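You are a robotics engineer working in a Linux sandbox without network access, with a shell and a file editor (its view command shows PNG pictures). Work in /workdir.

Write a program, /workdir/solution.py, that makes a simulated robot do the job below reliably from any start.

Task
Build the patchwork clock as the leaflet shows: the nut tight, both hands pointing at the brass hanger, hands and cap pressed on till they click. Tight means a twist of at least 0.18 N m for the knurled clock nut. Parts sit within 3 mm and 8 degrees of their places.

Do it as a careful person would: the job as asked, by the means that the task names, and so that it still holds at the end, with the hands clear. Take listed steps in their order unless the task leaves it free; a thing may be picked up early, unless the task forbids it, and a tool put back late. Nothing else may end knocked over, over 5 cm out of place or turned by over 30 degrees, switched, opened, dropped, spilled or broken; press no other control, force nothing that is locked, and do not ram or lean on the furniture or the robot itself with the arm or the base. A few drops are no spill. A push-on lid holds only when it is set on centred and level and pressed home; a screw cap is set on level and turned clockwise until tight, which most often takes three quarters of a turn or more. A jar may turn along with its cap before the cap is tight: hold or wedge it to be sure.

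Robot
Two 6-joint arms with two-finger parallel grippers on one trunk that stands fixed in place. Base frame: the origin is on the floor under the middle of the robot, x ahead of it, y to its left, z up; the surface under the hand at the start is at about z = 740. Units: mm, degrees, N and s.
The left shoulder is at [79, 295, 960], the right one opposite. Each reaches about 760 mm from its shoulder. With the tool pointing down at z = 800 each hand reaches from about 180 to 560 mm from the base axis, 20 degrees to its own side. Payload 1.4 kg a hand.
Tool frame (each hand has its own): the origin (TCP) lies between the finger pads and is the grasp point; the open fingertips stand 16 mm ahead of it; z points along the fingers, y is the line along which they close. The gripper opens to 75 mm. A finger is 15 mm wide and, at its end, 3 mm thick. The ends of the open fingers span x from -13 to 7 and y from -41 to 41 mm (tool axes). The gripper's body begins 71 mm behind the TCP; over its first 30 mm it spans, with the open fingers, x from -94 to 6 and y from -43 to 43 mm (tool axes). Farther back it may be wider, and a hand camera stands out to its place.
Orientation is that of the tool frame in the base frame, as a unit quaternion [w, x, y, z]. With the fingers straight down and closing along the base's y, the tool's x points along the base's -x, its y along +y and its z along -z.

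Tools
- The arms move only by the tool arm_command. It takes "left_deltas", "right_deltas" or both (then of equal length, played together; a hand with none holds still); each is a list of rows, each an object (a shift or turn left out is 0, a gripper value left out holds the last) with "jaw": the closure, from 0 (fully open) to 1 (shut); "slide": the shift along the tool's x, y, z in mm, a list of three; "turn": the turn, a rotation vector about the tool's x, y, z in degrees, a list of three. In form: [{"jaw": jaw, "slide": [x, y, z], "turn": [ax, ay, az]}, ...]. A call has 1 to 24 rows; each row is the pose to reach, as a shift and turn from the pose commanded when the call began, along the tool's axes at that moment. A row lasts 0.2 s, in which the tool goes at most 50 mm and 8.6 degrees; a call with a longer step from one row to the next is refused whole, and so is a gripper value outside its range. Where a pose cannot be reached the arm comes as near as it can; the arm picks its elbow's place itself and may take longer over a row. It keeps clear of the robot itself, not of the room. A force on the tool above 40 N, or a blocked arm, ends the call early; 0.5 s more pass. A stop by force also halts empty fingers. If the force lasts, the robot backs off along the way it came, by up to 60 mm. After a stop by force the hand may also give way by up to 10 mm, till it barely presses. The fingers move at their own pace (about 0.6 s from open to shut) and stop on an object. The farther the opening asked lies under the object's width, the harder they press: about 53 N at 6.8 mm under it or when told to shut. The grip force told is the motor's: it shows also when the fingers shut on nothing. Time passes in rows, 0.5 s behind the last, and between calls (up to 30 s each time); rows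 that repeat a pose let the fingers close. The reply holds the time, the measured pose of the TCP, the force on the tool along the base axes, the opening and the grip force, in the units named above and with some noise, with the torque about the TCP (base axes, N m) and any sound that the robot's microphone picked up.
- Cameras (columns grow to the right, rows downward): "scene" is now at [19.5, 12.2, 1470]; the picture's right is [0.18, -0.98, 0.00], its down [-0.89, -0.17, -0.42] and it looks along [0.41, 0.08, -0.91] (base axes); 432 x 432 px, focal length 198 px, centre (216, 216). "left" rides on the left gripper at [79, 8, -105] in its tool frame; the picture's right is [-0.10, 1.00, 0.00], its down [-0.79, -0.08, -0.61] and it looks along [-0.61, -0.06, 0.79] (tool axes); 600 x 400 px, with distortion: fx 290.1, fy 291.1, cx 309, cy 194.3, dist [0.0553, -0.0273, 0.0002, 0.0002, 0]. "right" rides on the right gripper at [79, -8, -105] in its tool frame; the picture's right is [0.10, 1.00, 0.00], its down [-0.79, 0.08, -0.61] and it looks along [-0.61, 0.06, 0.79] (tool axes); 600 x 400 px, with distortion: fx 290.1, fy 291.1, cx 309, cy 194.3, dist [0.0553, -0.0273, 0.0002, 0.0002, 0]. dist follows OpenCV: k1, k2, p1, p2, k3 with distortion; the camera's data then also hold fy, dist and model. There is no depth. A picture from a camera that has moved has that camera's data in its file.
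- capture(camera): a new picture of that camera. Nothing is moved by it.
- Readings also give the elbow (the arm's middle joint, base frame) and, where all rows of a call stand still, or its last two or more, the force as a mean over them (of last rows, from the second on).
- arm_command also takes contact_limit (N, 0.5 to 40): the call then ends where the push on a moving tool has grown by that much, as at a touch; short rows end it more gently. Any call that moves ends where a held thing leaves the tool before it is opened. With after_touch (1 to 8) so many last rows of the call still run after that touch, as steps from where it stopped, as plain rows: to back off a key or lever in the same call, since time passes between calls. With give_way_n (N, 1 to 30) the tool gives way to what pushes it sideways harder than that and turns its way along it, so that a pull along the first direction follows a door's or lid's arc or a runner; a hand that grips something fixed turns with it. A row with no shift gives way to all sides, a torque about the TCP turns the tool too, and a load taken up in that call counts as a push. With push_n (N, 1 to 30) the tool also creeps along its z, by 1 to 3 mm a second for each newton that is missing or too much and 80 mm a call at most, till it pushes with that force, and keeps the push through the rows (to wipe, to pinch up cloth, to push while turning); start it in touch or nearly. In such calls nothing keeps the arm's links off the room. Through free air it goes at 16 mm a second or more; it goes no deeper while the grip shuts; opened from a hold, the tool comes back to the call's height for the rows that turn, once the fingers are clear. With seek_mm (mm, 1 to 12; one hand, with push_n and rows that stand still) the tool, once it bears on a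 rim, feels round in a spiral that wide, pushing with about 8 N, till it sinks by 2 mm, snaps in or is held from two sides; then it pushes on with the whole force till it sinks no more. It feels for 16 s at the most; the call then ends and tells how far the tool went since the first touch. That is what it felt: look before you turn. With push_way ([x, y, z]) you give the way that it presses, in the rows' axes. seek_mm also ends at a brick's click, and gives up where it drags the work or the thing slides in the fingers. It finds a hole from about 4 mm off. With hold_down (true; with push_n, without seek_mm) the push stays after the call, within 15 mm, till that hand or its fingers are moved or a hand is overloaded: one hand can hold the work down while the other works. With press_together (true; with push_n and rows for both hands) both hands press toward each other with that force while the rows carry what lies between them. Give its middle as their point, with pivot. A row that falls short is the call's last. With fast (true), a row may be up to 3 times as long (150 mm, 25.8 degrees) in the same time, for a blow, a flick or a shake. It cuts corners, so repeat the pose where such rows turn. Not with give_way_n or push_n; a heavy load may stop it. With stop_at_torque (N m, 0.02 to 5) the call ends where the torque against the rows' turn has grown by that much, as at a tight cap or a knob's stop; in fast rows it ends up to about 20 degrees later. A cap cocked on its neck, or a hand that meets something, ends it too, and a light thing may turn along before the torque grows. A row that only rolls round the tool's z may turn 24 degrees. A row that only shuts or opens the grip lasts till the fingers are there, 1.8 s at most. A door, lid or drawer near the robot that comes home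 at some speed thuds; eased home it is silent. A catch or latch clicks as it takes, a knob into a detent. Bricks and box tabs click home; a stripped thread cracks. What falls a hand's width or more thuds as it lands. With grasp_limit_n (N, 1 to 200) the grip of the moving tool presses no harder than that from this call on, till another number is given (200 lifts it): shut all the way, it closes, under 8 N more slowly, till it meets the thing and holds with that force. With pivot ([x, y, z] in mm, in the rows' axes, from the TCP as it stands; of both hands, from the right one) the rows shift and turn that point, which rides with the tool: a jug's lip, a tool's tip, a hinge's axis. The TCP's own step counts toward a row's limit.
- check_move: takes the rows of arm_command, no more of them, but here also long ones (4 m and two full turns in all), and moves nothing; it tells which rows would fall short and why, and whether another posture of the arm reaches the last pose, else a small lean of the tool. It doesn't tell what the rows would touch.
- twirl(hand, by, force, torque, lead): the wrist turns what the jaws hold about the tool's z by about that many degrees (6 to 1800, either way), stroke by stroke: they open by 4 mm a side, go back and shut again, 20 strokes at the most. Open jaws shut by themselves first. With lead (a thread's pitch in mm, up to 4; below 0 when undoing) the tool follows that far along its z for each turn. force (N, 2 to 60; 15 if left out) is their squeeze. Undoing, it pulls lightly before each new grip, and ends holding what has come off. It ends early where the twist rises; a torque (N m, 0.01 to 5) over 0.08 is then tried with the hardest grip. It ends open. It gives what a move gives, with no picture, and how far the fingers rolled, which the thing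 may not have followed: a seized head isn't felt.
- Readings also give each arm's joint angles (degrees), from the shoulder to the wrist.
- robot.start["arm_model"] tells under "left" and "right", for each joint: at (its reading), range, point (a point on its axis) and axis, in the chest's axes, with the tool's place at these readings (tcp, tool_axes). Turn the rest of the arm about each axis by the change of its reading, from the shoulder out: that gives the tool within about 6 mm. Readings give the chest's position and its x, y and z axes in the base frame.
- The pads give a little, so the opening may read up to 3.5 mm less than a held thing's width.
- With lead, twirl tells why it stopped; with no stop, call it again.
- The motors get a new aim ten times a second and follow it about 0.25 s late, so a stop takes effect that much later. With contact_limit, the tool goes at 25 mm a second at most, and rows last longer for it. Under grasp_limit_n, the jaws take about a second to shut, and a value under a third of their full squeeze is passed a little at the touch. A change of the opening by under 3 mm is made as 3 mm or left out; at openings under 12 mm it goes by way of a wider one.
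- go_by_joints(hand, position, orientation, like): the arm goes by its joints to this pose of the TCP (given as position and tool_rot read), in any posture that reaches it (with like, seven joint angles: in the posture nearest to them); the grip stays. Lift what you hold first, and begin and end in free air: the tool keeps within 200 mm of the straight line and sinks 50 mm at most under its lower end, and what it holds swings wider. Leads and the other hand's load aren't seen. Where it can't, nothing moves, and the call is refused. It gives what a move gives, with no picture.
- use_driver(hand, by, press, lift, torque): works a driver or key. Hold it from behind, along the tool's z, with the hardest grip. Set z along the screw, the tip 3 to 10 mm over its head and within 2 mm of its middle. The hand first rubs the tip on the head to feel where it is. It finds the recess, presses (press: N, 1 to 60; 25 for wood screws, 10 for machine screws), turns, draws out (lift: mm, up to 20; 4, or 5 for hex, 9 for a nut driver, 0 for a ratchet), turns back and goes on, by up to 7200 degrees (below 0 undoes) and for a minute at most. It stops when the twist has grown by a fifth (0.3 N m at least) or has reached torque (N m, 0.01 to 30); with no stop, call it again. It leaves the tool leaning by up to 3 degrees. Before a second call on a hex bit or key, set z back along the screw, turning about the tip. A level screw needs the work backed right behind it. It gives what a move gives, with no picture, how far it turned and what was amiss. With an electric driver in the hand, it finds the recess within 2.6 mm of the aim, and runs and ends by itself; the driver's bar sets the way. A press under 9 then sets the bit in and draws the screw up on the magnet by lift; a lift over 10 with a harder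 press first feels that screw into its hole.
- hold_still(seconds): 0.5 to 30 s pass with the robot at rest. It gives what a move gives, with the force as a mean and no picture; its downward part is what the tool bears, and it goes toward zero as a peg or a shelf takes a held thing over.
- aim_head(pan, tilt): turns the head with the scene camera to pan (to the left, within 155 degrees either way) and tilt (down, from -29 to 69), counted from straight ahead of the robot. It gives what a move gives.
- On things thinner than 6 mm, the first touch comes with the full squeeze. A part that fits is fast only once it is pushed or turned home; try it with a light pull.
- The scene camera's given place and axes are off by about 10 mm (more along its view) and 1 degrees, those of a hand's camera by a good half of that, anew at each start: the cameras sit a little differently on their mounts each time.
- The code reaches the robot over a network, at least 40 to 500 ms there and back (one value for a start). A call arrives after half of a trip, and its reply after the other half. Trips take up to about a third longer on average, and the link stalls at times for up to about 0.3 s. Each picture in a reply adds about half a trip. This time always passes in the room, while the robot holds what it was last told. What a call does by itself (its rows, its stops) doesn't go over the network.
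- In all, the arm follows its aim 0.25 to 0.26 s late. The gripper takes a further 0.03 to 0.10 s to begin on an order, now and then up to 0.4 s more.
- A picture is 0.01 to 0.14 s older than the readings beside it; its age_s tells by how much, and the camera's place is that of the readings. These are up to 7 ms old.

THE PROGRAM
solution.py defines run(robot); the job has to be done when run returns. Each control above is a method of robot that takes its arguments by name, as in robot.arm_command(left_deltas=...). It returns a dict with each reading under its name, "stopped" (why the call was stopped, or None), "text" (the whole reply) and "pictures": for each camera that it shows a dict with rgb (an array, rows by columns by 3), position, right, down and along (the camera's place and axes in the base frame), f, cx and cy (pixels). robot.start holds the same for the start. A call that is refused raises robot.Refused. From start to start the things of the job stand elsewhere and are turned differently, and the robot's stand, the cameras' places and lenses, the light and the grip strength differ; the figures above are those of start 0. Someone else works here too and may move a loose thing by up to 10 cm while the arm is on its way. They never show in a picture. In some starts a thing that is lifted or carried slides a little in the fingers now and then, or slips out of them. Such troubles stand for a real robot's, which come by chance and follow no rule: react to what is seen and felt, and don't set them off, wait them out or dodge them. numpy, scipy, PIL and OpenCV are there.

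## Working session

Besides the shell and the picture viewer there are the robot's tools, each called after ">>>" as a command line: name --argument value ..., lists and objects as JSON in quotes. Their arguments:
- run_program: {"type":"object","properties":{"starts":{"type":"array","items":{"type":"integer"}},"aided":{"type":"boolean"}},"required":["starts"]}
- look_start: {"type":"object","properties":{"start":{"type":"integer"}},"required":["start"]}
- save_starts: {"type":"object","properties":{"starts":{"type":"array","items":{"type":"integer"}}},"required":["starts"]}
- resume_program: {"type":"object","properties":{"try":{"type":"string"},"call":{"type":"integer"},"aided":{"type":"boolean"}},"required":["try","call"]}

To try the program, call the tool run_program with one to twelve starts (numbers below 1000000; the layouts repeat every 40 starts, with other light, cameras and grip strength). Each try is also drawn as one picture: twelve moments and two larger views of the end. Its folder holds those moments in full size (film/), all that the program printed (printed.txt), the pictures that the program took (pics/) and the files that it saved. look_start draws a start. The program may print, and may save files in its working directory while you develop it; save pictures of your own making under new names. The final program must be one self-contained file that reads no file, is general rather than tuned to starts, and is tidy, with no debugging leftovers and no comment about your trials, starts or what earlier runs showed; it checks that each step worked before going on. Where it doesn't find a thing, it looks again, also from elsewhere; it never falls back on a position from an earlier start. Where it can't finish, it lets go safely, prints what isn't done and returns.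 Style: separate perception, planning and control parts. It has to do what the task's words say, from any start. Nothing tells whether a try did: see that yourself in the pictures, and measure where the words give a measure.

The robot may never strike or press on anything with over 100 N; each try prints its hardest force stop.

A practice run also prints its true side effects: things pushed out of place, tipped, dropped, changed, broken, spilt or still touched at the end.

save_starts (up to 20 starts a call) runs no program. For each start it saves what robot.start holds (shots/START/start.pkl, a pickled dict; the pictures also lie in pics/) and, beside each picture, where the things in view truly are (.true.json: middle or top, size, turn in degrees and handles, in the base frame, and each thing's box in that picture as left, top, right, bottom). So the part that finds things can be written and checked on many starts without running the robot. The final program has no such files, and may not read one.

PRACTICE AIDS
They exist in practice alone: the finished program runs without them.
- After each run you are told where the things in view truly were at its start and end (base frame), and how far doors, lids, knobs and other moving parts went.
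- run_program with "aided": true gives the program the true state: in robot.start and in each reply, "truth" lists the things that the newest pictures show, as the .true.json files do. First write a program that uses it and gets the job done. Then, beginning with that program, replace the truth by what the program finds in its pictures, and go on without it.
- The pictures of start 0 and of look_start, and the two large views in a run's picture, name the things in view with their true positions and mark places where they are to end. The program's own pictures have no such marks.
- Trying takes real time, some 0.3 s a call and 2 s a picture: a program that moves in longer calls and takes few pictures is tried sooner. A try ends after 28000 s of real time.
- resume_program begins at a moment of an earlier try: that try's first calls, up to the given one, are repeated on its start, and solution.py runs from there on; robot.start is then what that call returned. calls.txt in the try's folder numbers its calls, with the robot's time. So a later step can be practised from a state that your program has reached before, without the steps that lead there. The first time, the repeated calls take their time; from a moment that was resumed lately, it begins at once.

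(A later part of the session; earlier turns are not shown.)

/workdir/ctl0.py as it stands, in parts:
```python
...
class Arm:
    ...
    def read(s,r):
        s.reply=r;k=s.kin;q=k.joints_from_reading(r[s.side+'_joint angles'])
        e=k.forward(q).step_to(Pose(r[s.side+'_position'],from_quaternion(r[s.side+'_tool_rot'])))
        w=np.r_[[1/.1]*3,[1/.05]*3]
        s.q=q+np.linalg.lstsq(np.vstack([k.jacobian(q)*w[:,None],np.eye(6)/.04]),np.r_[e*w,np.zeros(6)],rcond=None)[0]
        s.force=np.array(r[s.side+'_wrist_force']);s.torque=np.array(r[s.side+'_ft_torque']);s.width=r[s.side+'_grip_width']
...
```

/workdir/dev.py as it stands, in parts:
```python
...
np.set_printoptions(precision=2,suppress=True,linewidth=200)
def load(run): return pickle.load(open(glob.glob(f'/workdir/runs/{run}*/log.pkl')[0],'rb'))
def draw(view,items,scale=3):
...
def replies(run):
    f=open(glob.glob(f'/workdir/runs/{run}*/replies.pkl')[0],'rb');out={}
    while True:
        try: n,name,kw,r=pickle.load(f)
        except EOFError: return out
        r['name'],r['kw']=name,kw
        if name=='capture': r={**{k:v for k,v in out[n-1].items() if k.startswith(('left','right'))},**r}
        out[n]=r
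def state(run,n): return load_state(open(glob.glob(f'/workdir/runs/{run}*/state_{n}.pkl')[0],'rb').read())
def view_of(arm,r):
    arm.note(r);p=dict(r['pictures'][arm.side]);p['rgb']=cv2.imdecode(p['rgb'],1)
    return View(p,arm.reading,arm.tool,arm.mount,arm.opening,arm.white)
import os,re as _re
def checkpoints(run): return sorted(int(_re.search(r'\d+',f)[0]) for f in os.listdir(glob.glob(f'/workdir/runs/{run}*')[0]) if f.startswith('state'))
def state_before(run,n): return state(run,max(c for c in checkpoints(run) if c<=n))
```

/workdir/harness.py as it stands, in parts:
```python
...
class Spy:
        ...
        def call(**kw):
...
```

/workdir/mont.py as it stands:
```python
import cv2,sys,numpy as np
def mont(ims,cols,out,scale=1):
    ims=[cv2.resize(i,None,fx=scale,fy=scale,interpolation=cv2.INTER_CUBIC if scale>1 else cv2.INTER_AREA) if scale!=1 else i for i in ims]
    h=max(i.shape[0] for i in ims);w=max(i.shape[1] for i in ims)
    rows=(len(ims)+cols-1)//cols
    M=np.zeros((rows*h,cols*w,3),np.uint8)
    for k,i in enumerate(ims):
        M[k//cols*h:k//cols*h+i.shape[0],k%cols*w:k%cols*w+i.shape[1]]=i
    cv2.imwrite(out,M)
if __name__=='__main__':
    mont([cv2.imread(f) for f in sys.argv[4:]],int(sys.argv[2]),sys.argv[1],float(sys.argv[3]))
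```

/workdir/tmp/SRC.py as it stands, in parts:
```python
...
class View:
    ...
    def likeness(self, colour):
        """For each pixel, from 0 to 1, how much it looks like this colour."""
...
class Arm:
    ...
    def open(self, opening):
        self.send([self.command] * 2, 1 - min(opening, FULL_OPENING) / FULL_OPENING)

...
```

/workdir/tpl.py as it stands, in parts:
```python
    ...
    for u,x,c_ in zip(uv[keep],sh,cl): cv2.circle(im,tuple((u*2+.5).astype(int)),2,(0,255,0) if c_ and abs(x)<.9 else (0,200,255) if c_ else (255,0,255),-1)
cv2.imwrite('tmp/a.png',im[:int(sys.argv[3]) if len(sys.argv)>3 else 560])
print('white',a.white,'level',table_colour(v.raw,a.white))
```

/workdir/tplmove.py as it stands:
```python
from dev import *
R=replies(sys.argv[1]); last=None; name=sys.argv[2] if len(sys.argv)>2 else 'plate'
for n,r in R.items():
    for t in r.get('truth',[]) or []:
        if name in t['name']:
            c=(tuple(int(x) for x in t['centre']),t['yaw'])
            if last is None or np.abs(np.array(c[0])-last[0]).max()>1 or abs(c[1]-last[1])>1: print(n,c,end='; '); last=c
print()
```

```bash
cd /workdir; W=200 ./lg 034_start3 "PLAN|TROUBLE|on seat|STROKE|ENTERED|PRESS|PUSHED|TEXT|squeeze" 500 601 | sed 's/rv\[[^]]*\]//' | cut -c1-190 | head -90
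```

```text
[500 1115s] on seat [ 0.99 -2.64 45.84]  TRUE [ 0.3 -2.8 45.5] 1 tilt 1
[500 1115s] STROKE from [ 0.99 -2.64 0.84] to [-0.9 1.56] handy [-0.88 0.47]
[502 1117s] on seat [ 0.76 0.24 44.98]  TRUE [-0.4 0.9 42.5] 2 tilt 0
[502 1117s] STROKE from [ 0.76 0.24 -0.02] to [-1.76 0.37] handy [-0.88 0.47]
[503 1119s] ENTERED [ 0. 0. 45.]
[506 1123s] on seat [-0.46 0.76 37.85]  TRUE [-1.4 1. 37.5] 2 tilt 0
[506 1123s] STROKE from [-0.46 0.76 1.85] to [ 1.2 -1.34] handy [-0.89 0.46]
[508 1125s] on seat [-0.21 0.35 37.86]  TRUE [-0.4 0.9 37.5] 2 tilt 1
[508 1125s] STROKE from [-0.21 0.35 1.86] to [ 1.38 -1.16] handy [-0.89 0.46]
[510 1127s] on seat [ 0.16 -0.17 37.83]  TRUE [-0.4 -0.1 37.5] 2 tilt 1
[510 1127s] STROKE from [ 0.16 -0.17 1.83] to [-1.46 1.06] handy [-0.89 0.47]
[512 1129s] on seat [ 0.15 -0.18 37.83]  TRUE [-0.4 -0.1 37.5] 2 tilt 1
[512 1129s] STROKE from [ 0.15 -0.18 1.83] to [-1.46 1.06] handy [-0.89 0.46]
[514 1131s] on seat [-0.35 0.33 37.87]  TRUE [-1.3 0.6 37.5] 3 tilt 1
[514 1131s] STROKE from [-0.35 0.33 1.87] to [ 1.53 -0.95] handy [-0.89 0.46]
[515 1133s] NOT ENTERED [ 0. 0. 36.]
[516 1135s] PRESS -5.0 F [-1.12 0.33 5.8 ] T [-0.01 0. 0. ] at [ 0.78 -1.67 37.7 ] lead [ -8.72 1.04 -16.93]
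[517 1136s] PRESS -8.0 F [ 0.74 -0.5 9. ] T [-0.05 0.06 -0.02] at [ 1.04 -1.2 37.33] lead [-12.06 2.95 -24.57]
[518 1138s] PRESS -11.0 F [ 1.65 -0.84 12.28] T [-0.04 0. 0. ] at [ 0.96 -1.22 37.09] lead [-15.75 3.3 -32.46]
[519 1140s] PRESS -14.0 F [ 0.37 -0.14 15.28] T [-0.03 -0.01 0. ] at [ 1.09 -1.52 36.72] lead [-19.71 4.26 -39.92]
[520 1141s] PRESS -17.0 F [-0.14 -0.01 17.72] T [-0.03 -0.03 -0.01] at [ 0.8 -1.7 36.27] lead [-24. 4.49 -47.31]
[521 1143s] PRESS -20.0 F [ 2.03 -1.45 21.5 ] T [-0.03 -0.1 -0.01] at [ 0.5 -1.94 35.89] lead [-28.19 5.27 -54.72]
[522 1145s] PRESS -23.0 F [-0.65 0.5 23.38] T [-0.04 -0.05 -0.02] at [ 0.64 -2.51 35.41] lead [-32.28 6.55 -61.83]
[523 1146s] PRESS -26.0 F [-1.42 0.3 26.45] T [-0.02 -0.13 0. ] at [-0.28 -4.03 34.12] lead [-35.81 6.33 -68.15]
[524 1148s] PRESS -29.0 F [ 0.63 -0.26 28.26] T [-0.02 -0.11 0.01] at [-0.93 -5.53 30.48] lead [-39.49 7.13 -72.48]
[525 1150s] PRESS -32.0 F [ 1.51 -0.42 32.74] T [-0.08 -0.07 0.02] at [-1.07 -5.77 29.8 ] lead [-43.93 7.67 -82.06]
[526 1151s] TEXT arm_command stopped in row 5 (left hand: the arm was blocked; the commanded pose is now the measured one stopped in row 5 (left hand: the arm was blocked; the commanded pose
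[526 1151s] TROUBLE in press the left arm stopped: stopped in row 5 (left hand: the arm was blocked; the commanded pose is now the measured one
[556 1228s] PLAN (hour hand, left, lean, 20, exact, True, cramp 0, from, [ 419.83, -121.55, 740. ], to, [447.68, 133.05, 792.5 ], seat, q, [-49., 68., -40., 42., -1., 2.], [ -26., 43., -5., 
[578 1275s] squeeze 15.9
[584 1286s] on seat [ 1.64 -0.6 63.5 ]  TRUE [ 0.5 -0.8 62.5] 1 tilt 1
[586 1288s] on seat [-2.08 -1.43 57.27]  TRUE [-3.6 -1.5 56.5] 1 tilt 0
[588 1290s] on seat [-1.86 0.1 52.32]  TRUE [-3.4 0.5 51.5] 1 tilt 1
[591 1295s] on seat [-1.28 0.27 46.1 ]  TRUE [-2.4 0.1 45.5] 2 tilt 0
[591 1295s] STROKE from [-1.28 0.27 1.1 ] to [ 1.64 -0.73] handy [-0.89 0.46]
[593 1297s] on seat [-1.09 0.24 46.06]  TRUE [-2.4 0.1 45.5] 2 tilt 0
[593 1297s] STROKE from [-1.09 0.24 1.06] to [ 1.73 -0.5 ] handy [-0.89 0.46]
[594 1299s] ENTERED [ 0. 0. 45.]
[596 1301s] on seat [ 1.98 -1.25 38.08]  TRUE [ 0.4 -1.8 37.5] 1 tilt 1
[596 1301s] STROKE from [ 1.98 -1.25 2.08] to [-1.59 0.85] handy [-0.88 0.47]
[598 1303s] on seat [ 1.91 -1.16 38.07]  TRUE [ 0.5 -0.8 37.5] 1 tilt 1
[598 1303s] STROKE from [ 1.91 -1.16 2.07] to [-1.59 0.85] handy [-0.88 0.47]
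[600 1305s] on seat [ 1.37 -0.86 38.08]  TRUE [-0.5 -1.1 37.5] 2 tilt 1
[600 1305s] STROKE from [ 1.37 -0.86 2.08] to [-1.59 0.85] handy [-0.88 0.47]
[601 1307s] ENTERED [ 0. 0. 36.]
 r = _ptc(b, arm, point; arm.look(; log(PUSHED, r, tr(plate, hand, cap; return r
```

```bash
cd /workdir && for s in 0 1; do n=$(./lg 034_start$s "PLAN .hour" | head -1 | sed -E 's/\[([0-9]+).*/\1/'); W=260 ./lg 034_start$s "PLAN|TROUBLE|on seat|ENTERED|PRESS|PUSHED|TEXT|squeeze" $n $((n+75)) | sed 's/rv\[[^]]*\]//' | cut -c1-230 | head -42; echo; done; grep -il click runs/034*/log.txt
```

```text
[86 225s] squeeze 57.9
[92 238s] on seat [ 2.38 -4.33 19.25]  TRUE [ 2.5 -4. 19. ] -0 tilt 0
[95 243s] on seat [ 0.48 -0.22 5.43]  TRUE [ 0.5 -0. 5. ] -0 tilt 0
[96 245s] ENTERED [-53.5 -0. 5.4]
[110 271s] squeeze 8.6
[121 297s] PLAN (red petal, right, lean, 20, exact, True, cramp 0, from, [ 470.36, -247.98, 740. ], to, [350., 0., 740.], RELAY, q, [ 7., 37., 18., 15., 4., -12.], [ 49., 46., -0., 47., -20., 99.] 0.3s
[131 322s] squeeze 58.1
[143 344s] PLAN (red petal, left, lean, 20, exact, True, cramp 0, from, [348.51, -2.51, 740. ], to, [523.47, 110.84, 763.5 ], seat, q, [-46., 38., 17., 15., -1., 4.], [-20., 58., -27., 53., -19., 70.] 0.1s
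[154 371s] squeeze 58.1
[160 381s] on seat [ 0.51 2.54 24.28]  TRUE [ 1.6 3.3 24. ] 0 tilt 1
[163 386s] on seat [0.69 2.04 6.14]  TRUE [1.5 2.3 6. ] -1 tilt 1
[165 388s] on seat [0.69 1.83 6.07]  TRUE [1.5 2.3 6. ] -1 tilt 2
[167 390s] on seat [-1.03 -1.7 5.07]  TRUE [-0.5 -1.7 5. ] -1 tilt 2
[168 392s] ENTERED [53.5 0. 5.4]
[174 400s] PLAN (medallion, left, lean, 5, exact, True, cramp 0, from, [422.98, 287.16, 740. ], to, [472.54, 111.48, 775.5 ], seat, q, [-2., 40., 14., 31., 0., -2.], [-25., 54., -22., 53., -0., 6.] 0.3s
[189 430s] squeeze 54.7
[194 438s] on seat [ 1.03 -1.54 66.54]  TRUE [ 2. -1.8 66. ] -142 tilt 1
[196 442s] on seat [-2.37 -1.3 59.03]  TRUE [-2. -1.7 59. ] -142 tilt 1
[198 444s] on seat [ 1.03 -0.22 55.91]  TRUE [ 2. -0.8 55. ] -141 tilt 1
[201 452s] on seat [ 2.22 -0.22 37.61]  TRUE [ 3. -0.8 37. ] -142 tilt 2
[203 454s] on seat [-2.42 1.78 35.09]  TRUE [-2. 1.3 35. ] -142 tilt 1
[204 456s] ENTERED [ 0. 0. 36.]
[207 460s] on seat [-1.25 -1.33 29.69]  TRUE [-1. -1.7 29. ] -142 tilt 2
[209 462s] on seat [-1.2 -1.23 29.7 ]  TRUE [-1. -1.7 29. ] -142 tilt 2
[211 464s] on seat [-1.07 -1.1 29.69]  TRUE [-1. -1.7 29. ] -142 tilt 2
[213 466s] on seat [-0.9 -0.88 29.69]  TRUE [-0. -1.7 29. ] -142 tilt 2
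[215 468s] on seat [ 0.36 0.76 28.86]  TRUE [ 1. 0.2 29. ] -142 tilt 2
[217 471s] on seat [-1.18 0.13 24.31]  TRUE [-1. -0.7 24. ] -142 tilt 1
[217 471s] ENTERED [ 0. 0. 26.5]
[222 482s] PLAN (nut, left, lean, 5, exact, True, cramp 0, from, [453.65, 370.37, 740. ], to, [471.18, 110.29, 783.5 ], seat, q, [10., 47., 1., 37., 0., -5.], [-25., 54., -23., 54., -0., 5.] 0.3s
[232 500s] squeeze 22.6
[237 509s] on seat [-0.42 -1.56 68.59]  TRUE [-0. -1.7 69. ] -37 tilt 4
[239 512s] on seat [ 0. 0.33 59.02]  TRUE [ 0. 0.3 59. ] -37 tilt 4
[241 514s] on seat [ 0.75 -0.17 53.92]  TRUE [ 1. -0.8 54. ] -37 tilt 5
[244 521s] on seat [-1.68 0.43 28.14]  TRUE [-2. 0.3 28. ] -37 tilt 5
[246 523s] on seat [-0.41 0.08 24.5 ]  TRUE [-0. -0.7 25. ] -37 tilt 0
[246 523s] ENTERED [ 0. 0. 26.5]
[264 560s] squeeze 23.7
[265 561s] PRESS -14.0 F [ 2.49 -0.89 14.39] T [ 0.06 -0.01 -0.01] at [-1.22 2.27 22.25] lead [-26.23 17.25 -42.6 ]
[273 583s] squeeze 23.4
[274 585s] PRESS -14.0 F [ 3.19 -1.32 15.21] T [ 0.03 -0.14 0.01] at [-1.81 1.24 22.02] lead [-24.01 17.1 -41.93]
[282 605s] squeeze 22.7

[75 180s] PLAN (red petal, left, lean, 20, exact, True, cramp 0, from, [365.77, 265.09, 740. ], to, [436.79, -12.04, 763.5 ], seat, q, [-6., 21., 47., 3., -5., 13.], [-38., 51., -15., 41., -15., 49.] 0.1s
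[85 229s] squeeze 58.0
[91 240s] on seat [ 0.04 0.73 19.35]  TRUE [ 0.5 0.6 19. ] -0 tilt 2
[94 245s] on seat [-0.26 0.05 5.25]  TRUE [-0.5 0.7 5. ] 1 tilt 1
[96 247s] on seat [ 0.35 -0.14 5.03]  TRUE [0.5 0.6 5. ] 1 tilt 1
[97 249s] ENTERED [53.5 0. 5.4]
[103 259s] PLAN (red petal, right, lean, 20, exact, True, cramp 0, from, [ 416.04, -393.51, 740. ], to, [329.31, -17.48, 763.5 ], seat, q, [-13., 31., 29., 13., -11., 31.], [ 44., 32., 20., 25., 15., -46.] 0.0s
[114 286s] squeeze 58.0
[120 298s] on seat [ 1.86 4.28 23.48]  TRUE [ 1.8 3.3 23. ] -0 tilt 2
[123 303s] on seat [ 0.74 -0.45 6.11]  TRUE [ 0.5 -1.6 5. ] -0 tilt 1
[125 306s] on seat [-0.74 0.53 3.01]  TRUE [-0.4 0.4 2. ] -1 tilt 1
[125 306s] ENTERED [-53.5 -0. 5.4]
[131 314s] PLAN (medallion, left, lean, 5, exact, True, cramp 0, from, [499.93, 142.21, 740. ], to, [384.47, -11.52, 775.5 ], seat, q, [-23., 58., -20., 51., -5., 67.], [-44., 53., -20., 52., 0., -1.] 0.3s
[145 347s] squeeze 55.1
[150 356s] TROUBLE in measure the medallion does not show in the fingers
[179 433s] PLAN (medallion, left, lean, 5, exact, True, cramp 0, from, [503.41, 141.93, 740. ], to, [384.88, -15.75, 775.5 ], seat, q, [-23., 59., -22., 52., -5., 65.], [-44., 54., -22., 53., 0., -2.] 0.4s
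[195 467s] squeeze 55.1
[200 476s] on seat [ 2.34 -1.19 66.65]  TRUE [ 1.9 -1.3 66. ] 27 tilt 1
[202 479s] on seat [ 0.78 1.01 59. ]  TRUE [ 0. 0.8 59. ] 27 tilt 1
[204 482s] on seat [ 1.15 -0.38 54.44]  TRUE [ 1. -0.3 54. ] 28 tilt 2
[206 489s] ENTERED [ 0. 0. 26.5]
[211 500s] PLAN (nut, left, lean, 5, exact, True, cramp 0, from, [338.06, 335.35, 740. ], to, [382.06, -16.07, 783.5 ], seat, q, [ 7., 27., 37., 21., -1., 7.], [-44., 53., -22., 54., 0., -2.] 0.4s
[227 529s] squeeze 23.8
[233 539s] on seat [ 0.84 -1.98 65.74]  TRUE [ 0.9 -2.3 65. ] -79 tilt 3
[235 542s] on seat [-1.11 -0.29 59.45]  TRUE [-1.1 -1.2 59. ] -79 tilt 3
[237 544s] on seat [-0.01 -0.24 54.16]  TRUE [-0. -0.2 54. ] -79 tilt 3
[240 552s] on seat [-0.41 0.38 24.77]  TRUE [-0. -0.2 25. ] -78 tilt 0
[240 552s] ENTERED [ 0. 0. 26.5]
[253 583s] squeeze 22.7
[254 585s] PRESS -14.0 F [-0.85 -1.16 13.4 ] T [0.08 0.12 0.02] at [-2.11 -0.99 21.76] lead [-24.56 -15.48 -40.25]
[266 614s] squeeze 22.7
[267 616s] PRESS -14.0 F [ 2.25 1.94 13.72] T [-0.05 0.11 0.06] at [-1.51 -0.7 21.16] lead [-22.73 -13.91 -38.45]
[275 637s] squeeze 22.7
[276 639s] PRESS -14.0 F [ 1.62 0.76 12.67] T [ 0.01 0.16 -0.05] at [-0.57 -0.6 20.27] lead [-21.85 -13.47 -37.52]
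[284 659s] squeeze 22.7
[285 661s] PRESS -14.0 F [-0.15 -0.55 12.32] T [0.05 0.07 0. ] at [-0.79 -0.78 20.69] lead [-20.78 -13.18 -37.54]
[293 682s] squeeze 22.7
[294 684s] PRESS -14.0 F [ 0.81 0.62 12.65] T [ 0.07 0.03 -0.05] at [ 0.15 0.09 20.48] lead [-19.68 -12.76 -37.36]
[302 706s] squeeze 22.7
[303 707s] PRESS -14.0 F [ 0.21 -0.02 12.25] T [ 0.01 0.01 -0.03] at [-0.06 -0.17 20.55] lead [-18.74 -12.47 -37.31]
[311 729s] squeeze 22.7
[312 730s] PRESS -14.0 F [-0.69 -0.14 12.2 ] T [-0.01 0.04 -0.05] at [ 0.39 0.37 20.57] lead [-16.73 -11.28 -37.56]

runs/034_start3/log.txt
```

```bash
cd /workdir && for s in 0 1; do n=$(./lg 034_start$s "PLAN ..hour" | head -1 | sed -E 's/\[([0-9]+).*/\1/'); echo n=$n; W=260 ./lg 034_start$s "TROUBLE|ENTERED|PRESS|PUSHED|TEXT|SNUG" $((n-12)) $((n+62)) | sed 's/rv\[[^]]*\]//; s/T \[[^]]*\]//' | cut -c1-150 | head -22; echo; done; python - <<'E'
from dev import *
R=replies('034_start1')
import re
seen=set()
for n,r in R.items():
    for l in r.get('text','').splitlines():
        k=re.sub(r'[-\d.]+','#',l)[:60]
        if k not in seen and not l.startswith(('left_','right_')): seen.add(k); print(n,l[:200])
print([k for k in R[400]])
E
```

```text
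n=412
[404 897s] PRESS -14.0 F [-0.32 0.18 13.66]  at [-0.97 0.45 22.28] lead [-23.1 16.47 -43.37]
[405 898s] TEXT arm_command stopped in row 3 (left hand: the torque grew by the amount asked; the commanded pose is now the measured one stopped in ro
[405 898s] TROUBLE in twist the left arm stopped: stopped in row 3 (left hand: the torque grew by the amount asked; the commanded pose is now the meas
[407 900s] PRESS -14.0 F [-3.2 1.08 14.05]  at [-0.86 0.48 22.14] lead [-23.35 15.24 -43.48]
[408 902s] SNUG True 0.30
[445 973s] ENTERED [ 0. 0. 45.]
[457 988s] NOT ENTERED [ 0. 0. 36.]
[458 990s] PRESS -5.0 F [0.31 0.25 2.7 ]  at [ 1.26 2.45 35.29] lead [ -7.78 2.28 -11.2 ]
[459 991s] PRESS -8.0 F [0.22 0.42 8.28]  at [ 1.43 2.86 34.46] lead [-11.16 5.65 -25.46]
[460 993s] PRESS -11.0 F [-3.72 1.32 10.93]  at [ 1.51 3.4 34.2 ] lead [-15.11 7.65 -34.21]
[461 995s] PRESS -14.0 F [ 1.79 -0.33 14.93]  at [ 1.05 3.53 33.92] lead [-18.68 10.15 -42.25]
[462 996s] PRESS -17.0 F [ 1.28 -0.17 18.15]  at [ 0.57 3.25 33.67] lead [-22.89 12.74 -50.15]
[463 998s] PRESS -20.0 F [-0.4 0.35 20.64]  at [ 0.38 3.53 33.43] lead [-27.45 14.49 -57.93]
[464 1000s] PRESS -23.0 F [-2.12 1.42 24.04]  at [ 0.15 3.36 33.27] lead [-31.75 17.17 -65.67]
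[465 1001s] PRESS -26.0 F [-1.85 1.09 26.23]  at [-1.41 3.91 32.01] lead [-34.91 18.77 -72.24]
[466 1003s] PRESS -29.0 F [ 0.97 -0.25 28.98]  at [-3.23 5.43 27.78] lead [-38.61 20.04 -76.52]
[467 1005s] TEXT arm_command stopped in row 5 (left hand: the arm was blocked; the commanded pose is now the measured one stopped in row 5 (left hand:
[467 1005s] TROUBLE in press the left arm stopped: stopped in row 5 (left hand: the arm was blocked; the commanded pose is now the measured one

n=381
[371 876s] PRESS -14.0 F [-0.37 0.65 13.09]  at [ 0.83 0.95 21. ] lead [ -9. -5.94 -40.32]
[372 878s] TEXT arm_command stopped in row 3 (right hand: the torque grew by the amount asked; the commanded pose is now the measured one stopped in r
[372 878s] TROUBLE in twist the right arm stopped: stopped in row 3 (right hand: the torque grew by the amount asked; the commanded pose is now the me
[374 880s] PRESS -14.0 F [ 2.74 2.96 14.26]  at [ 0.96 1.02 21.01] lead [ -8.92 -6.15 -40.3 ]
[377 885s] SNUG True 0.31
[407 950s] ENTERED [ 0. 0. 45.]
[411 957s] ENTERED [ 0. 0. 36.]
[412 959s] PRESS -5.0 F [ 0.23 -0.24 4.73]  at [-0.21 -0.26 30.38] lead [ -7.13 -5.19 -15.41]
[413 960s] PRESS -8.0 F [-0.11 0.26 8.27]  at [ 0. -0.97 29.78] lead [ -9.84 -9.03 -24.53]
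[414 962s] PRESS -11.0 F [ 2.68 2.6 12.07]  at [ 0.27 -1.49 29.3 ] lead [-12.83 -12.22 -32.52]
[415 964s] PRESS -14.0 F [ 2.91 3.23 15.08]  at [ 0.37 -1.58 28.84] lead [-15.87 -15.79 -40.32]
[416 966s] PRESS -17.0 F [-0.78 -0.39 17.31]  at [ 0.14 -1.59 28.31] lead [-18.89 -19.08 -47.95]
[417 967s] PRESS -20.0 F [ 1.44 1.2 20.48]  at [-0.13 -1.62 27.64] lead [-22.11 -22.37 -55.37]
[418 969s] TEXT arm_command None heard: snap
[418 969s] PRESS -23.0 F [ 0.36 -0.15 23.03]  at [-0.52 -1.61 26.33] lead [-25.46 -25.89 -62.13]
[419 971s] PRESS -26.0 F [ 0.37 0.66 26.19]  at [-1.78 -3.38 24.8 ] lead [-28.41 -27.77 -69.11]
[420 972s] PRESS -29.0 F [ 0.02 0.22 28.98]  at [-2.54 -3.89 22.54] lead [-31.69 -31.82 -75.07]
[421 974s] PRESS -32.0 F [ 2.58 2.75 32.03]  at [-3.53 -4. 20.1 ] lead [-34.6 -35.29 -81.75]
[422 976s] TEXT arm_command stopped in row 5 (right hand: the arm was blocked; the commanded pose is now the measured one stopped in row 5 (right hand
[422 976s] TROUBLE in press the right arm stopped: stopped in row 5 (right hand: the arm was blocked; the commanded pose is now the measured one
[429 1000s] TEXT arm_command stopped in row 18 (right hand: the force on the tool passed its limit at 42 N (the readings are from after the stop; the 
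[429 1000s] TROUBLE in sink the right arm stopped: stopped in row 18 (right hand: the force on the tool passed its limit at 42 N (the readings are fro

0 clock: 0.0
0 chest position: [0.2, 0.0, 960.0]
0 chest axes: [[1.0, 0.0, 0.0], [0.0, 1.0, 0.0], [0.0, 0.0, 1.0]]
0 head pan, tilt: [4.2, 59.8]
2 right joints allow a turn about the tool's z of: [150.0, -100.0]
5 left joints allow a turn about the tool's z of: [120.0, -120.0]
6 taken
103 every row is in reach
['stopped', 'text', 'clock', 'left_position', 'left_tool_rot', 'left_wrist_force', 'left_ft_torque', 'left_grip_width', 'left_gripper_force', 'left_joint angles', 'left_elbow', 'right_position', 'right_tool_rot', 'right_wrist_force', 'right_ft_torque', 'right_grip_width', 'right_gripper_force', 'right_joint angles', 'right_elbow', "left joints allow a turn about the tool's z of", 'chest position', 'chest axes', 'head pan, tilt', 'truth', 'pictures', 'name', 'kw']
```

```bash
cd /workdir && grep -h -o "^\[[0-9]* .*heard.*" runs/034*/log.txt | sed -E 's/TEXT.*heard/heard/' | awk '{$2="";print}' | tr '\n' ';' | cut -c1-900; echo; grep -l heard runs/034*/log.txt; for s in 0 1 3; do python tplmove.py 034_start$s "hour hand" | tr ';' '\n' | tail -n +12 | head -34| tr '\n' ';' | sed 's/[() ]\+/ /g; s/\.0//g'; echo; echo; done; W=200 ./lg 034_start0 "on seat" 435 460 | sed 's/rv\[[^]]*\]//'
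```

```text
[540  heard: snap;[552  heard: pop;[418  heard: snap;

runs/034_start0/log.txt
runs/034_start1/log.txt
 470 478, 128, 826 , -88 ; 471 375, -51, 778 , 134 ; 472 349, -88, 767 , 96 ; 473 349, -89, 747 , 96 ; 474 349, -88, 744 , 96 ; 520 350, -90, 744 , 90 ; 523 349, -89, 764 , 90 ; 524 457, 67, 820 , -126 ; 525 478, 127, 830 , -94 ; 527 479, 131, 826 , -88 ; 529 478, 129, 820 , -88 ; 531 479, 128, 815 , -88 ; 532 477, 128, 808 , -88 ; 533 477, 128, 805 , -88 ; 536 479, 128, 801 , -88 ; 537 479, 128, 798 , -88 ; 549 475, 130, 816 , -87 ; 550 416, -36, 800 , 153 ; 551 382, -101, 801 , 97 ; 552 385, -103, 797 , 98 ; 556 385, -102, 797 , 94 ; ;



 504 440, 107, 805 , -174 ; 525 440, 107, 805 , -172 ; 529 440, 106, 823 , -172 ; 530 396, -104, 767 , 60 ; 531 391, -114, 762 , 58 ; 532 391, -115, 744 , 57 ; 581 391, -117, 768 , 56 ; 582 438, 105, 830 , -176 ; 585 437, 109, 824 , -175 ; 587 439, 109, 819 , -175 ; 589 439, 108, 813 , -174 ; 594 438, 104, 806 , -175 ; 601 439, 106, 799 , -174 ; ;

[438 960s] on seat [ 1.07 -0.54 63.78]  TRUE [-2.3 -1.2 69.5] -11 tilt 12
[440 966s] on seat [ 2.04 -1.13 59.86]  TRUE [ 0.4 -2.2 62.5] -0 tilt 4
[442 968s] on seat [ 1.31 -2.28 54.16]  TRUE [-0.6 -3.2 57.5] -0 tilt 3
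[445 973s] on seat [ 0.35 -0.39 42.65]  TRUE [-1.5 -1.1 45.5] -0 tilt 3
[448 978s] on seat [ 0.43 -0.49 42.68]  TRUE [-1.5 -1.1 45.5] -0 tilt 3
[450 980s] on seat [ 0.37 -0.38 42.66]  TRUE [-1.5 -1.1 45.5] -0 tilt 3
[452 982s] on seat [ 0.23 0.47 42.63]  TRUE [-1.5 -0.1 45.5] -0 tilt 3
[454 984s] on seat [ 0.5 0.51 42.33]  TRUE [-1.5 -0.1 45.5] -0 tilt 3
[456 986s] on seat [ 0.56 0.46 42.28]  TRUE [-1.5 -0.1 45.5] -0 tilt 3
```

```bash
cd /workdir && python - <<'E'
from dev import *
ims=[]
for run,ns in (('034_start0',(446,456,470)),('034_start1',(408,410,424)),('034_start3',(505,513,529))):
    R=replies(run)
    for n in ns:
        while not R[n].get('pictures'): n+=1
        print(run,n,end='; ')
        im=cv2.imdecode(list(R[n]['pictures'].values())[0]['rgb'],1)[...,::-1]
        ims.append(cv2.resize(im[110:260,220:420],None,fx=2.6,fy=2.6,interpolation=cv2.INTER_CUBIC)[...,::-1].copy())
cv2.imwrite('tmp/a.png',np.vstack([np.hstack([i[...,::-1] for i in ims[k:k+3]]) for k in (0,3,6)]))
E
```

```text
034_start0 448; 034_start0 456; 034_start0 484; 034_start1 410; 034_start1 410; 034_start1 424; 034_start3 506; 034_start3 514; 034_start3 542; 
```

View /workdir/tmp/a.png

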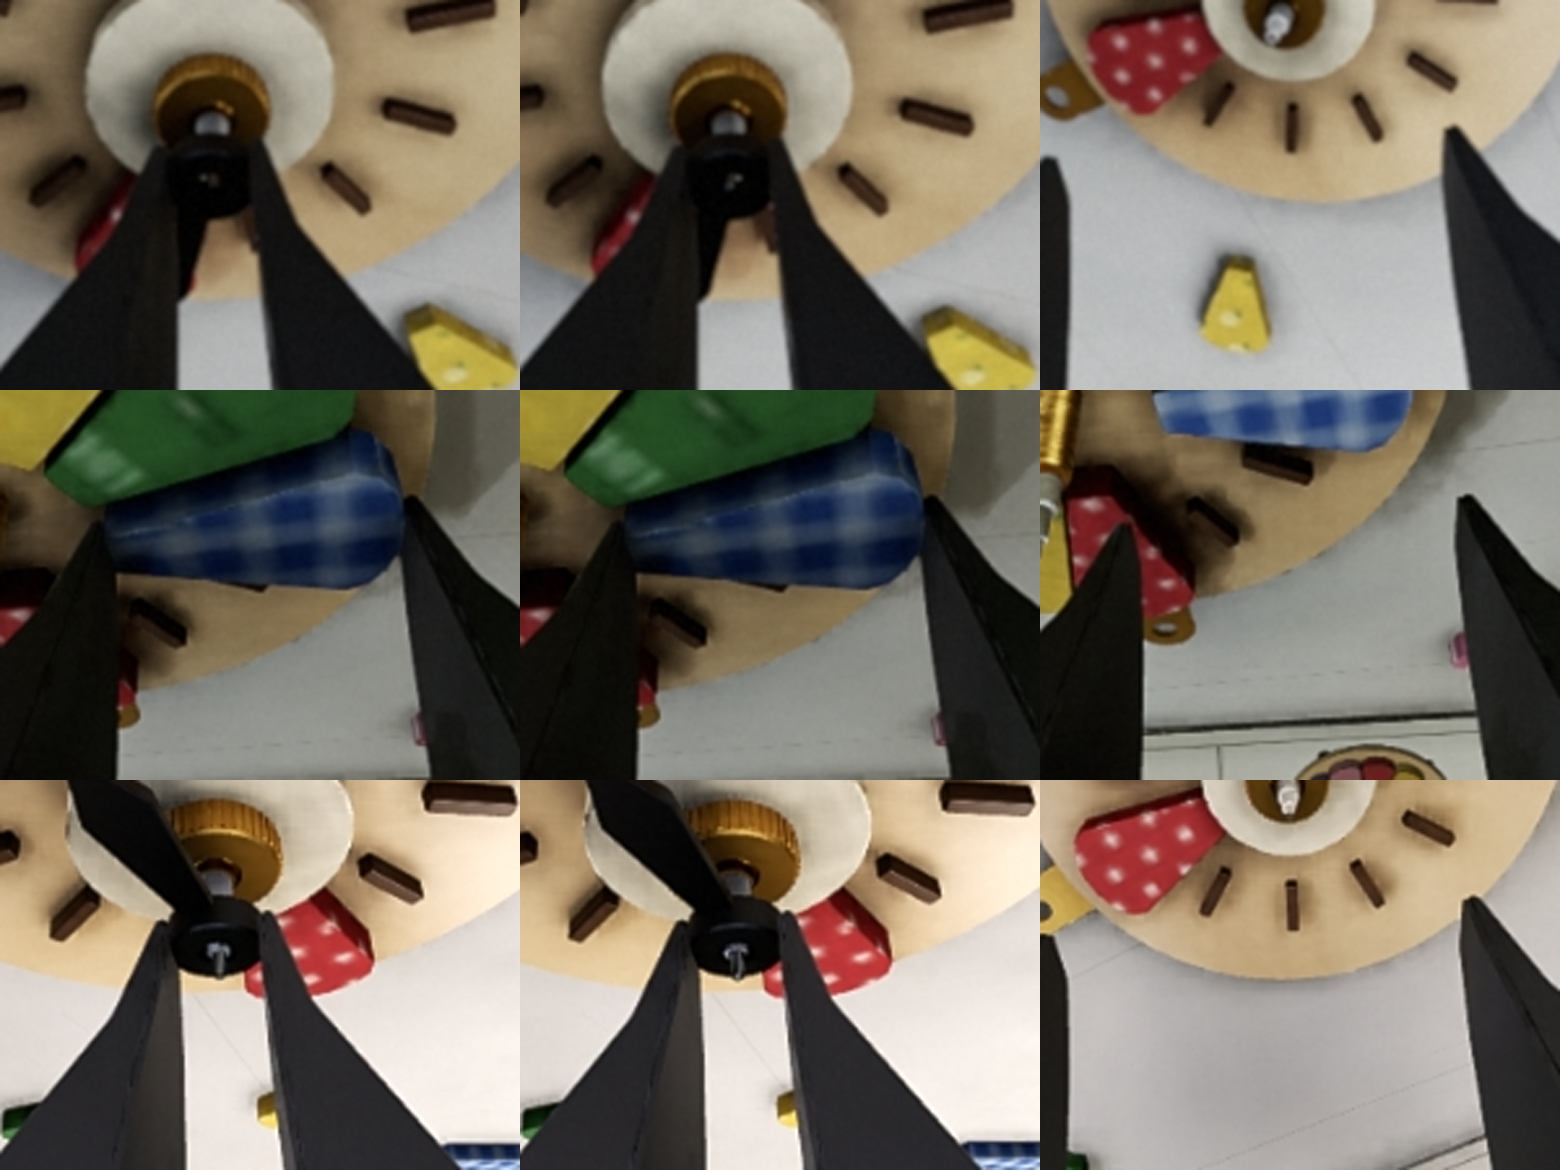

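```bash
cd /workdir && python - <<'E'
import re
s=open('dev.py').read()
s=s.replace("def load(run):","def rundir(run): return sorted(glob.glob(f'/workdir/runs/{run}*'),key=len)[0]\ndef load(run):")
s=s.replace("glob.glob(f'/workdir/runs/{run}*/replies.pkl')[0]","rundir(run)+'/replies.pkl'").replace("glob.glob(f'/workdir/runs/{run}*/state_{n}.pkl')[0]","f'{rundir(run)}/state_{n}.pkl'").replace("os.listdir(glob.glob(f'/workdir/runs/{run}*')[0])","os.listdir(rundir(run))")
open('dev.py','w').write(s)
E
W=200 ./lg 034_start0 "on seat|ENTERED|PRESS|TEXT" 530 552 | sed 's/rv\[[^]]*\]//; s/T \[[^]]*\]//' | cut -c1-140; W=200 ./lg 034_start1 "on seat" 400 412 | sed 's/rv\[[^]]*\]//';  python tplmove.py 034_start1 "hour hand" | cut -c1-900; W=200 ./lg 034_start0 "hold|fit hour|squeeze|sink" 420 446 | cut -c1-130
```

```text
[530 1157s] on seat [-0.15 1.22 51.75]  TRUE [-0.5 0.8 52.5] -0 tilt 2
[532 1161s] ENTERED [ 0. 0. 45.]
[535 1165s] on seat [-1.18 0.16 37.53]  TRUE [-1.5 -0.1 37.5] -0 tilt 2
[536 1167s] ENTERED [ 0. 0. 36.]
[537 1168s] PRESS -5.0 F [-0.81 0.15 5.24]  at [ 0.56 1.02 30.79] lead [ -7.56 4.94 -16.21]
[538 1170s] PRESS -8.0 F [ 2.01 -0.98 9.04]  at [ 0.02 0.93 30.24] lead [-11.69 7.13 -25.98]
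[539 1172s] PRESS -11.0 F [ 1.51 -0.84 12.09]  at [-0.15 1.35 29.75] lead [-16.01 8.98 -34.19]
[540 1174s] TEXT arm_command None heard: snap
[540 1174s] PRESS -14.0 F [ 3.97 -1.48 16.24]  at [-0.51 1.33 28.85] lead [-19.82 11.75 -41.77]
[541 1175s] PRESS -17.0 F [ 2.3 -1.06 19.02]  at [-0.65 1.63 28.68] lead [-24.57 14.09 -50.35]
[542 1177s] PRESS -20.0 F [ 0.62 -0.59 21.39]  at [-0.62 1.78 28.46] lead [-29.28 16.82 -58.03]
[543 1178s] PRESS -23.0 F [ 0.38 -0.28 23.85]  at [-1.67 2.07 27.71] lead [-32.99 19.41 -65.2 ]
[544 1180s] PRESS -26.0 F [ 3.77 -1.49 27.64]  at [-3.09 3.03 26.65] lead [-36.84 21.23 -72.2 ]
[545 1182s] PRESS -29.0 F [ 3.54 -1.62 29.53]  at [-4.43 3.69 23.06] lead [-41.43 24.05 -76.67]
[546 1184s] TEXT arm_command stopped in row 5 (left hand: the arm was blocked; the commanded pose is now the measured one stopped in row 5 (
[552 1202s] TEXT arm_command None heard: pop
[400 940s] on seat [-2.28 2.21 68.36]  TRUE [-2.4 2.2 68.5] -1 tilt 1
[402 943s] on seat [-1.76 1.38 58.26]  TRUE [-2.5 0.8 59.5] 0 tilt 2
[404 945s] on seat [ 0.63 -0.42 54.07]  TRUE [ 0.4 -1. 54.5] -1 tilt 2
[407 950s] on seat [-0.42 -1.41 42.46]  TRUE [-0.6 -1.9 43.5] -1 tilt 2
[410 955s] on seat [-0.07 -0.64 37. ]  TRUE [-0.6 -0.9 37.5] -1 tilt 2
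0 ((285, -357, 743), 128.0); 395 ((285, -357, 744), 126.0); 397 ((286, -358, 767), 126.0); 398 ((350, -173, 808), -145.0); 399 ((399, -7, 836), -88.0); 401 ((399, -8, 827), -87.0); 403 ((402, -10, 822), -88.0); 405 ((402, -10, 815), -88.0); 406 ((401, -11, 811), -88.0); 408 ((401, -10, 805), -88.0); 411 ((401, -9, 800), -88.0); 413 ((401, -9, 798), -88.0); 425 ((398, -12, 815), -88.0); 426 ((366, -187, 800), -165.0); 427 ((332, -336, 796), 125.0); 432 ((326, -336, 823), 124.0); 433 ((313, -355, 803), 125.0); 434 ((315, -353, 803), 126.0); 437 ((310, -354, 824), 126.0); 438 ((303, -360, 803), 126.0); 439 ((306, -358, 803), 127.0); 442 ((302, -357, 825), 127.0); 443 ((303, -362, 803), 126.0); 444 ((306, -360, 803), 127.0); 447 ((303, -359, 826), 127.0); 448 ((300, -360, 803), 126.0); 449 ((303, -358, 803), 127.0); 452 ((301, -360, 826), 127.0); 453 ((301, -360, 803), 126.0); 454 ((305, -35
[422 932s] sink left 7.20 None
[423 932s] fit hour hand ag 0.35 n 40 vis 0.77 [-0.31 -0.56 0. ] [-0.01 -0. -0.79]
[430 946s] sink left 4.47 None
[431 946s] fit hour hand ag 0.30 n 35 vis 0.80 [-1.71 1.48 0.02] [-0.03 -0.21 -2.44]
[432 948s] squeeze 15.8
[433 948s] fit hour hand ag 0.33 n 15 vis 0.31 [-0.88 1.62 -0.04] [-0.16 -0.18 -6.87]
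[433 948s] fit hour hand ag 0.00 n 0 vis 0.29 [-6.68 -1.66 4.75] [-4.98 6.54 -7.32]
[433 948s] fit hour hand ag 0.48 n 21 vis 0.32 [-1.1 -0.55 0.35] [ 0.19 -0.23 -4.62]
[433 948s] fit hour hand ag 0.37 n 22 vis 0.41 [ 0.91 2.87 -4.04] [-1.41 -2.09 -8.17]
[433 948s] fit hour hand ag 0.41 n 26 vis 0.50 [ 2.12 2.97 -3.41] [-5.97 9.48 2.87]
[433 948s] fit hour hand ag 0.57 n 27 vis 0.35 [1.74 1.04 0.21] [-4.62 11.82 6.16]
[433 948s] fit hour hand ag 0.63 n 31 vis 0.37 [3.39 1.51 1.56] [-4.63 11.77 7.05]
[433 948s] hold [ 0.34 -0.24 4.11] rv[ 4.21 -11.64 -7.2 ] ag 0.63 w 15.8
[438 960s] fit hour hand ag 0.00 n 0 vis 0.37 [0. 0. 0.] [0. 0. 0.]
[438 960s] fit hour hand ag 1.00 n 44 vis 0.31 [-1.07 -0.91 0.43] [ 2.54 -9.99 -11.41]
[438 960s] fit hour hand ag 1.00 n 45 vis 0.32 [-1.02 -1.04 4.04] [ 3.37 -11.53 -11.75]
[438 960s] fit hour hand ag 1.00 n 44 vis 0.32 [2.19 0.01 2.92] [ 2.26 -7.55 -11.08]
[438 960s] fit hour hand ag 0.98 n 41 vis 0.31 [ 2.52 -0.1 6.29] [ 3.15 -9.14 -11.46]
[438 960s] fit hour hand ag 0.15 n 16 vis 0.65 [-12.75 -4.07 0.55] [ 5.4 -21.99 -0.57]
[438 960s] fit hour hand ag 0.05 n 4 vis 0.53 [1.24 0.22 1.27] [ 1.32 -6.12 -5.59]
[438 960s] hold [-2.7 -0.85 2.74] rv[ 2.18 -1.36 4.07] ag 1.00 w 15.8
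[440 966s] fit hour hand ag 0.98 n 44 vis 0.32 [-0.02 -0.05 0.09] [ 0.11 -0.35 0.11]
[440 966s] hold [-2.66 -0.8 2.66] rv[ 2.08 -1.01 3.95] ag 0.98 w 15.8
[442 968s] fit hour hand ag 0.95 n 42 vis 0.31 [ 0.11 0.04 -0.08] [ 0.12 -0.4 0.15]
[442 968s] hold [-2.79 -0.88 2.84] rv[ 2.07 -0.96 3.9 ] ag 0.95 w 15.8
[444 973s] sink left 1.27 [ 0.34 -1.06 42.27] rv[-0.04 -0.09 -0.31]
[445 973s] fit hour hand ag 0.71 n 32 vis 0.32 [-0.07 -0.05 0.14] [ 0.13 -0.43 0.43]
[445 973s] fit hour hand ag 0.71 n 32 vis 0.32 [-3.41 -1.55 -1.89] [ 0.58 -2. -0.32]
[445 973s] fit hour hand ag 0.73 n 32 vis 0.32 [-2.02 -0.94 0.69] [ 1.69 -4.05 -1.29]
[445 973s] fit hour hand ag 0.33 n 17 vis 0.33 [-3.93 -2.22 0.42] [ 1.43 -2. 2.95]
[445 973s] fit hour hand ag 0.19 n 9 vis 0.35 [-0.39 -0.36 0.27] [-0.05 0.33 1.61]
[445 973s] fit hour hand ag 0.57 n 32 vis 0.32 [-7.96 -3.13 14.44] [ 5.82 -13.56 0.57]
[445 973s] fit hour hand ag 0.42 n 22 vis 0.36 [ 1.34 -0.65 3.89] [ 2.99 -5.14 4.03]
[445 973s] hold [-2.62 -0.77 2.62] rv[ 2.06 -0.94 3.63] ag 0.86 w 15.8
```

```bash
cd /workdir && cat > zoom.py <<'E'
"""zoom.py run:call[,call] ... [-l colour] : crops round the fingers, optionally with a likeness map"""
from dev import *
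args=sys.argv[1:];col=None;box=(200,90,440,290)
if '-l' in args: i=args.index('-l');col=args[i+1];del args[i:i+2]
if '-b' in args: i=args.index('-b');box=eval(args[i+1]);del args[i:i+2]
ims=[];sc=400/(box[2]-box[0])
for a in args:
    run,ns=a.split(':');R=replies(run)
    for n in map(int,ns.split(',')):
        while not R[n].get('pictures'): n+=1
        b=state_before(run,max(n,min(checkpoints(run))));side=list(R[n]['pictures'])[0];v=view_of(b.arms[side=='right'],R[n])
        cut=lambda im:cv2.resize(np.ascontiguousarray(im[box[1]:box[3],box[0]:box[2]]),None,fx=sc,fy=sc,interpolation=cv2.INTER_CUBIC)
        im=cut((np.clip(v.rgb/1.3,0,1)**.7*255).astype(np.uint8)[...,::-1]);cv2.putText(im,f'{run[4:]} {n}',(3,14),0,.5,(0,0,255));ims.append(im)
        if col: ims.append(cut(np.dstack([(v.likeness(col)*255).astype(np.uint8)]*3)))
while len(ims)%4: ims.append(ims[0]*0)
cv2.imwrite('tmp/a.png',np.vstack([np.hstack(ims[k:k+4]) for k in range(0,len(ims),4)]))
E
python zoom.py 034_start0:421,423,431,433 034_start1:392,394 -l black
```

```text
(no output)
```

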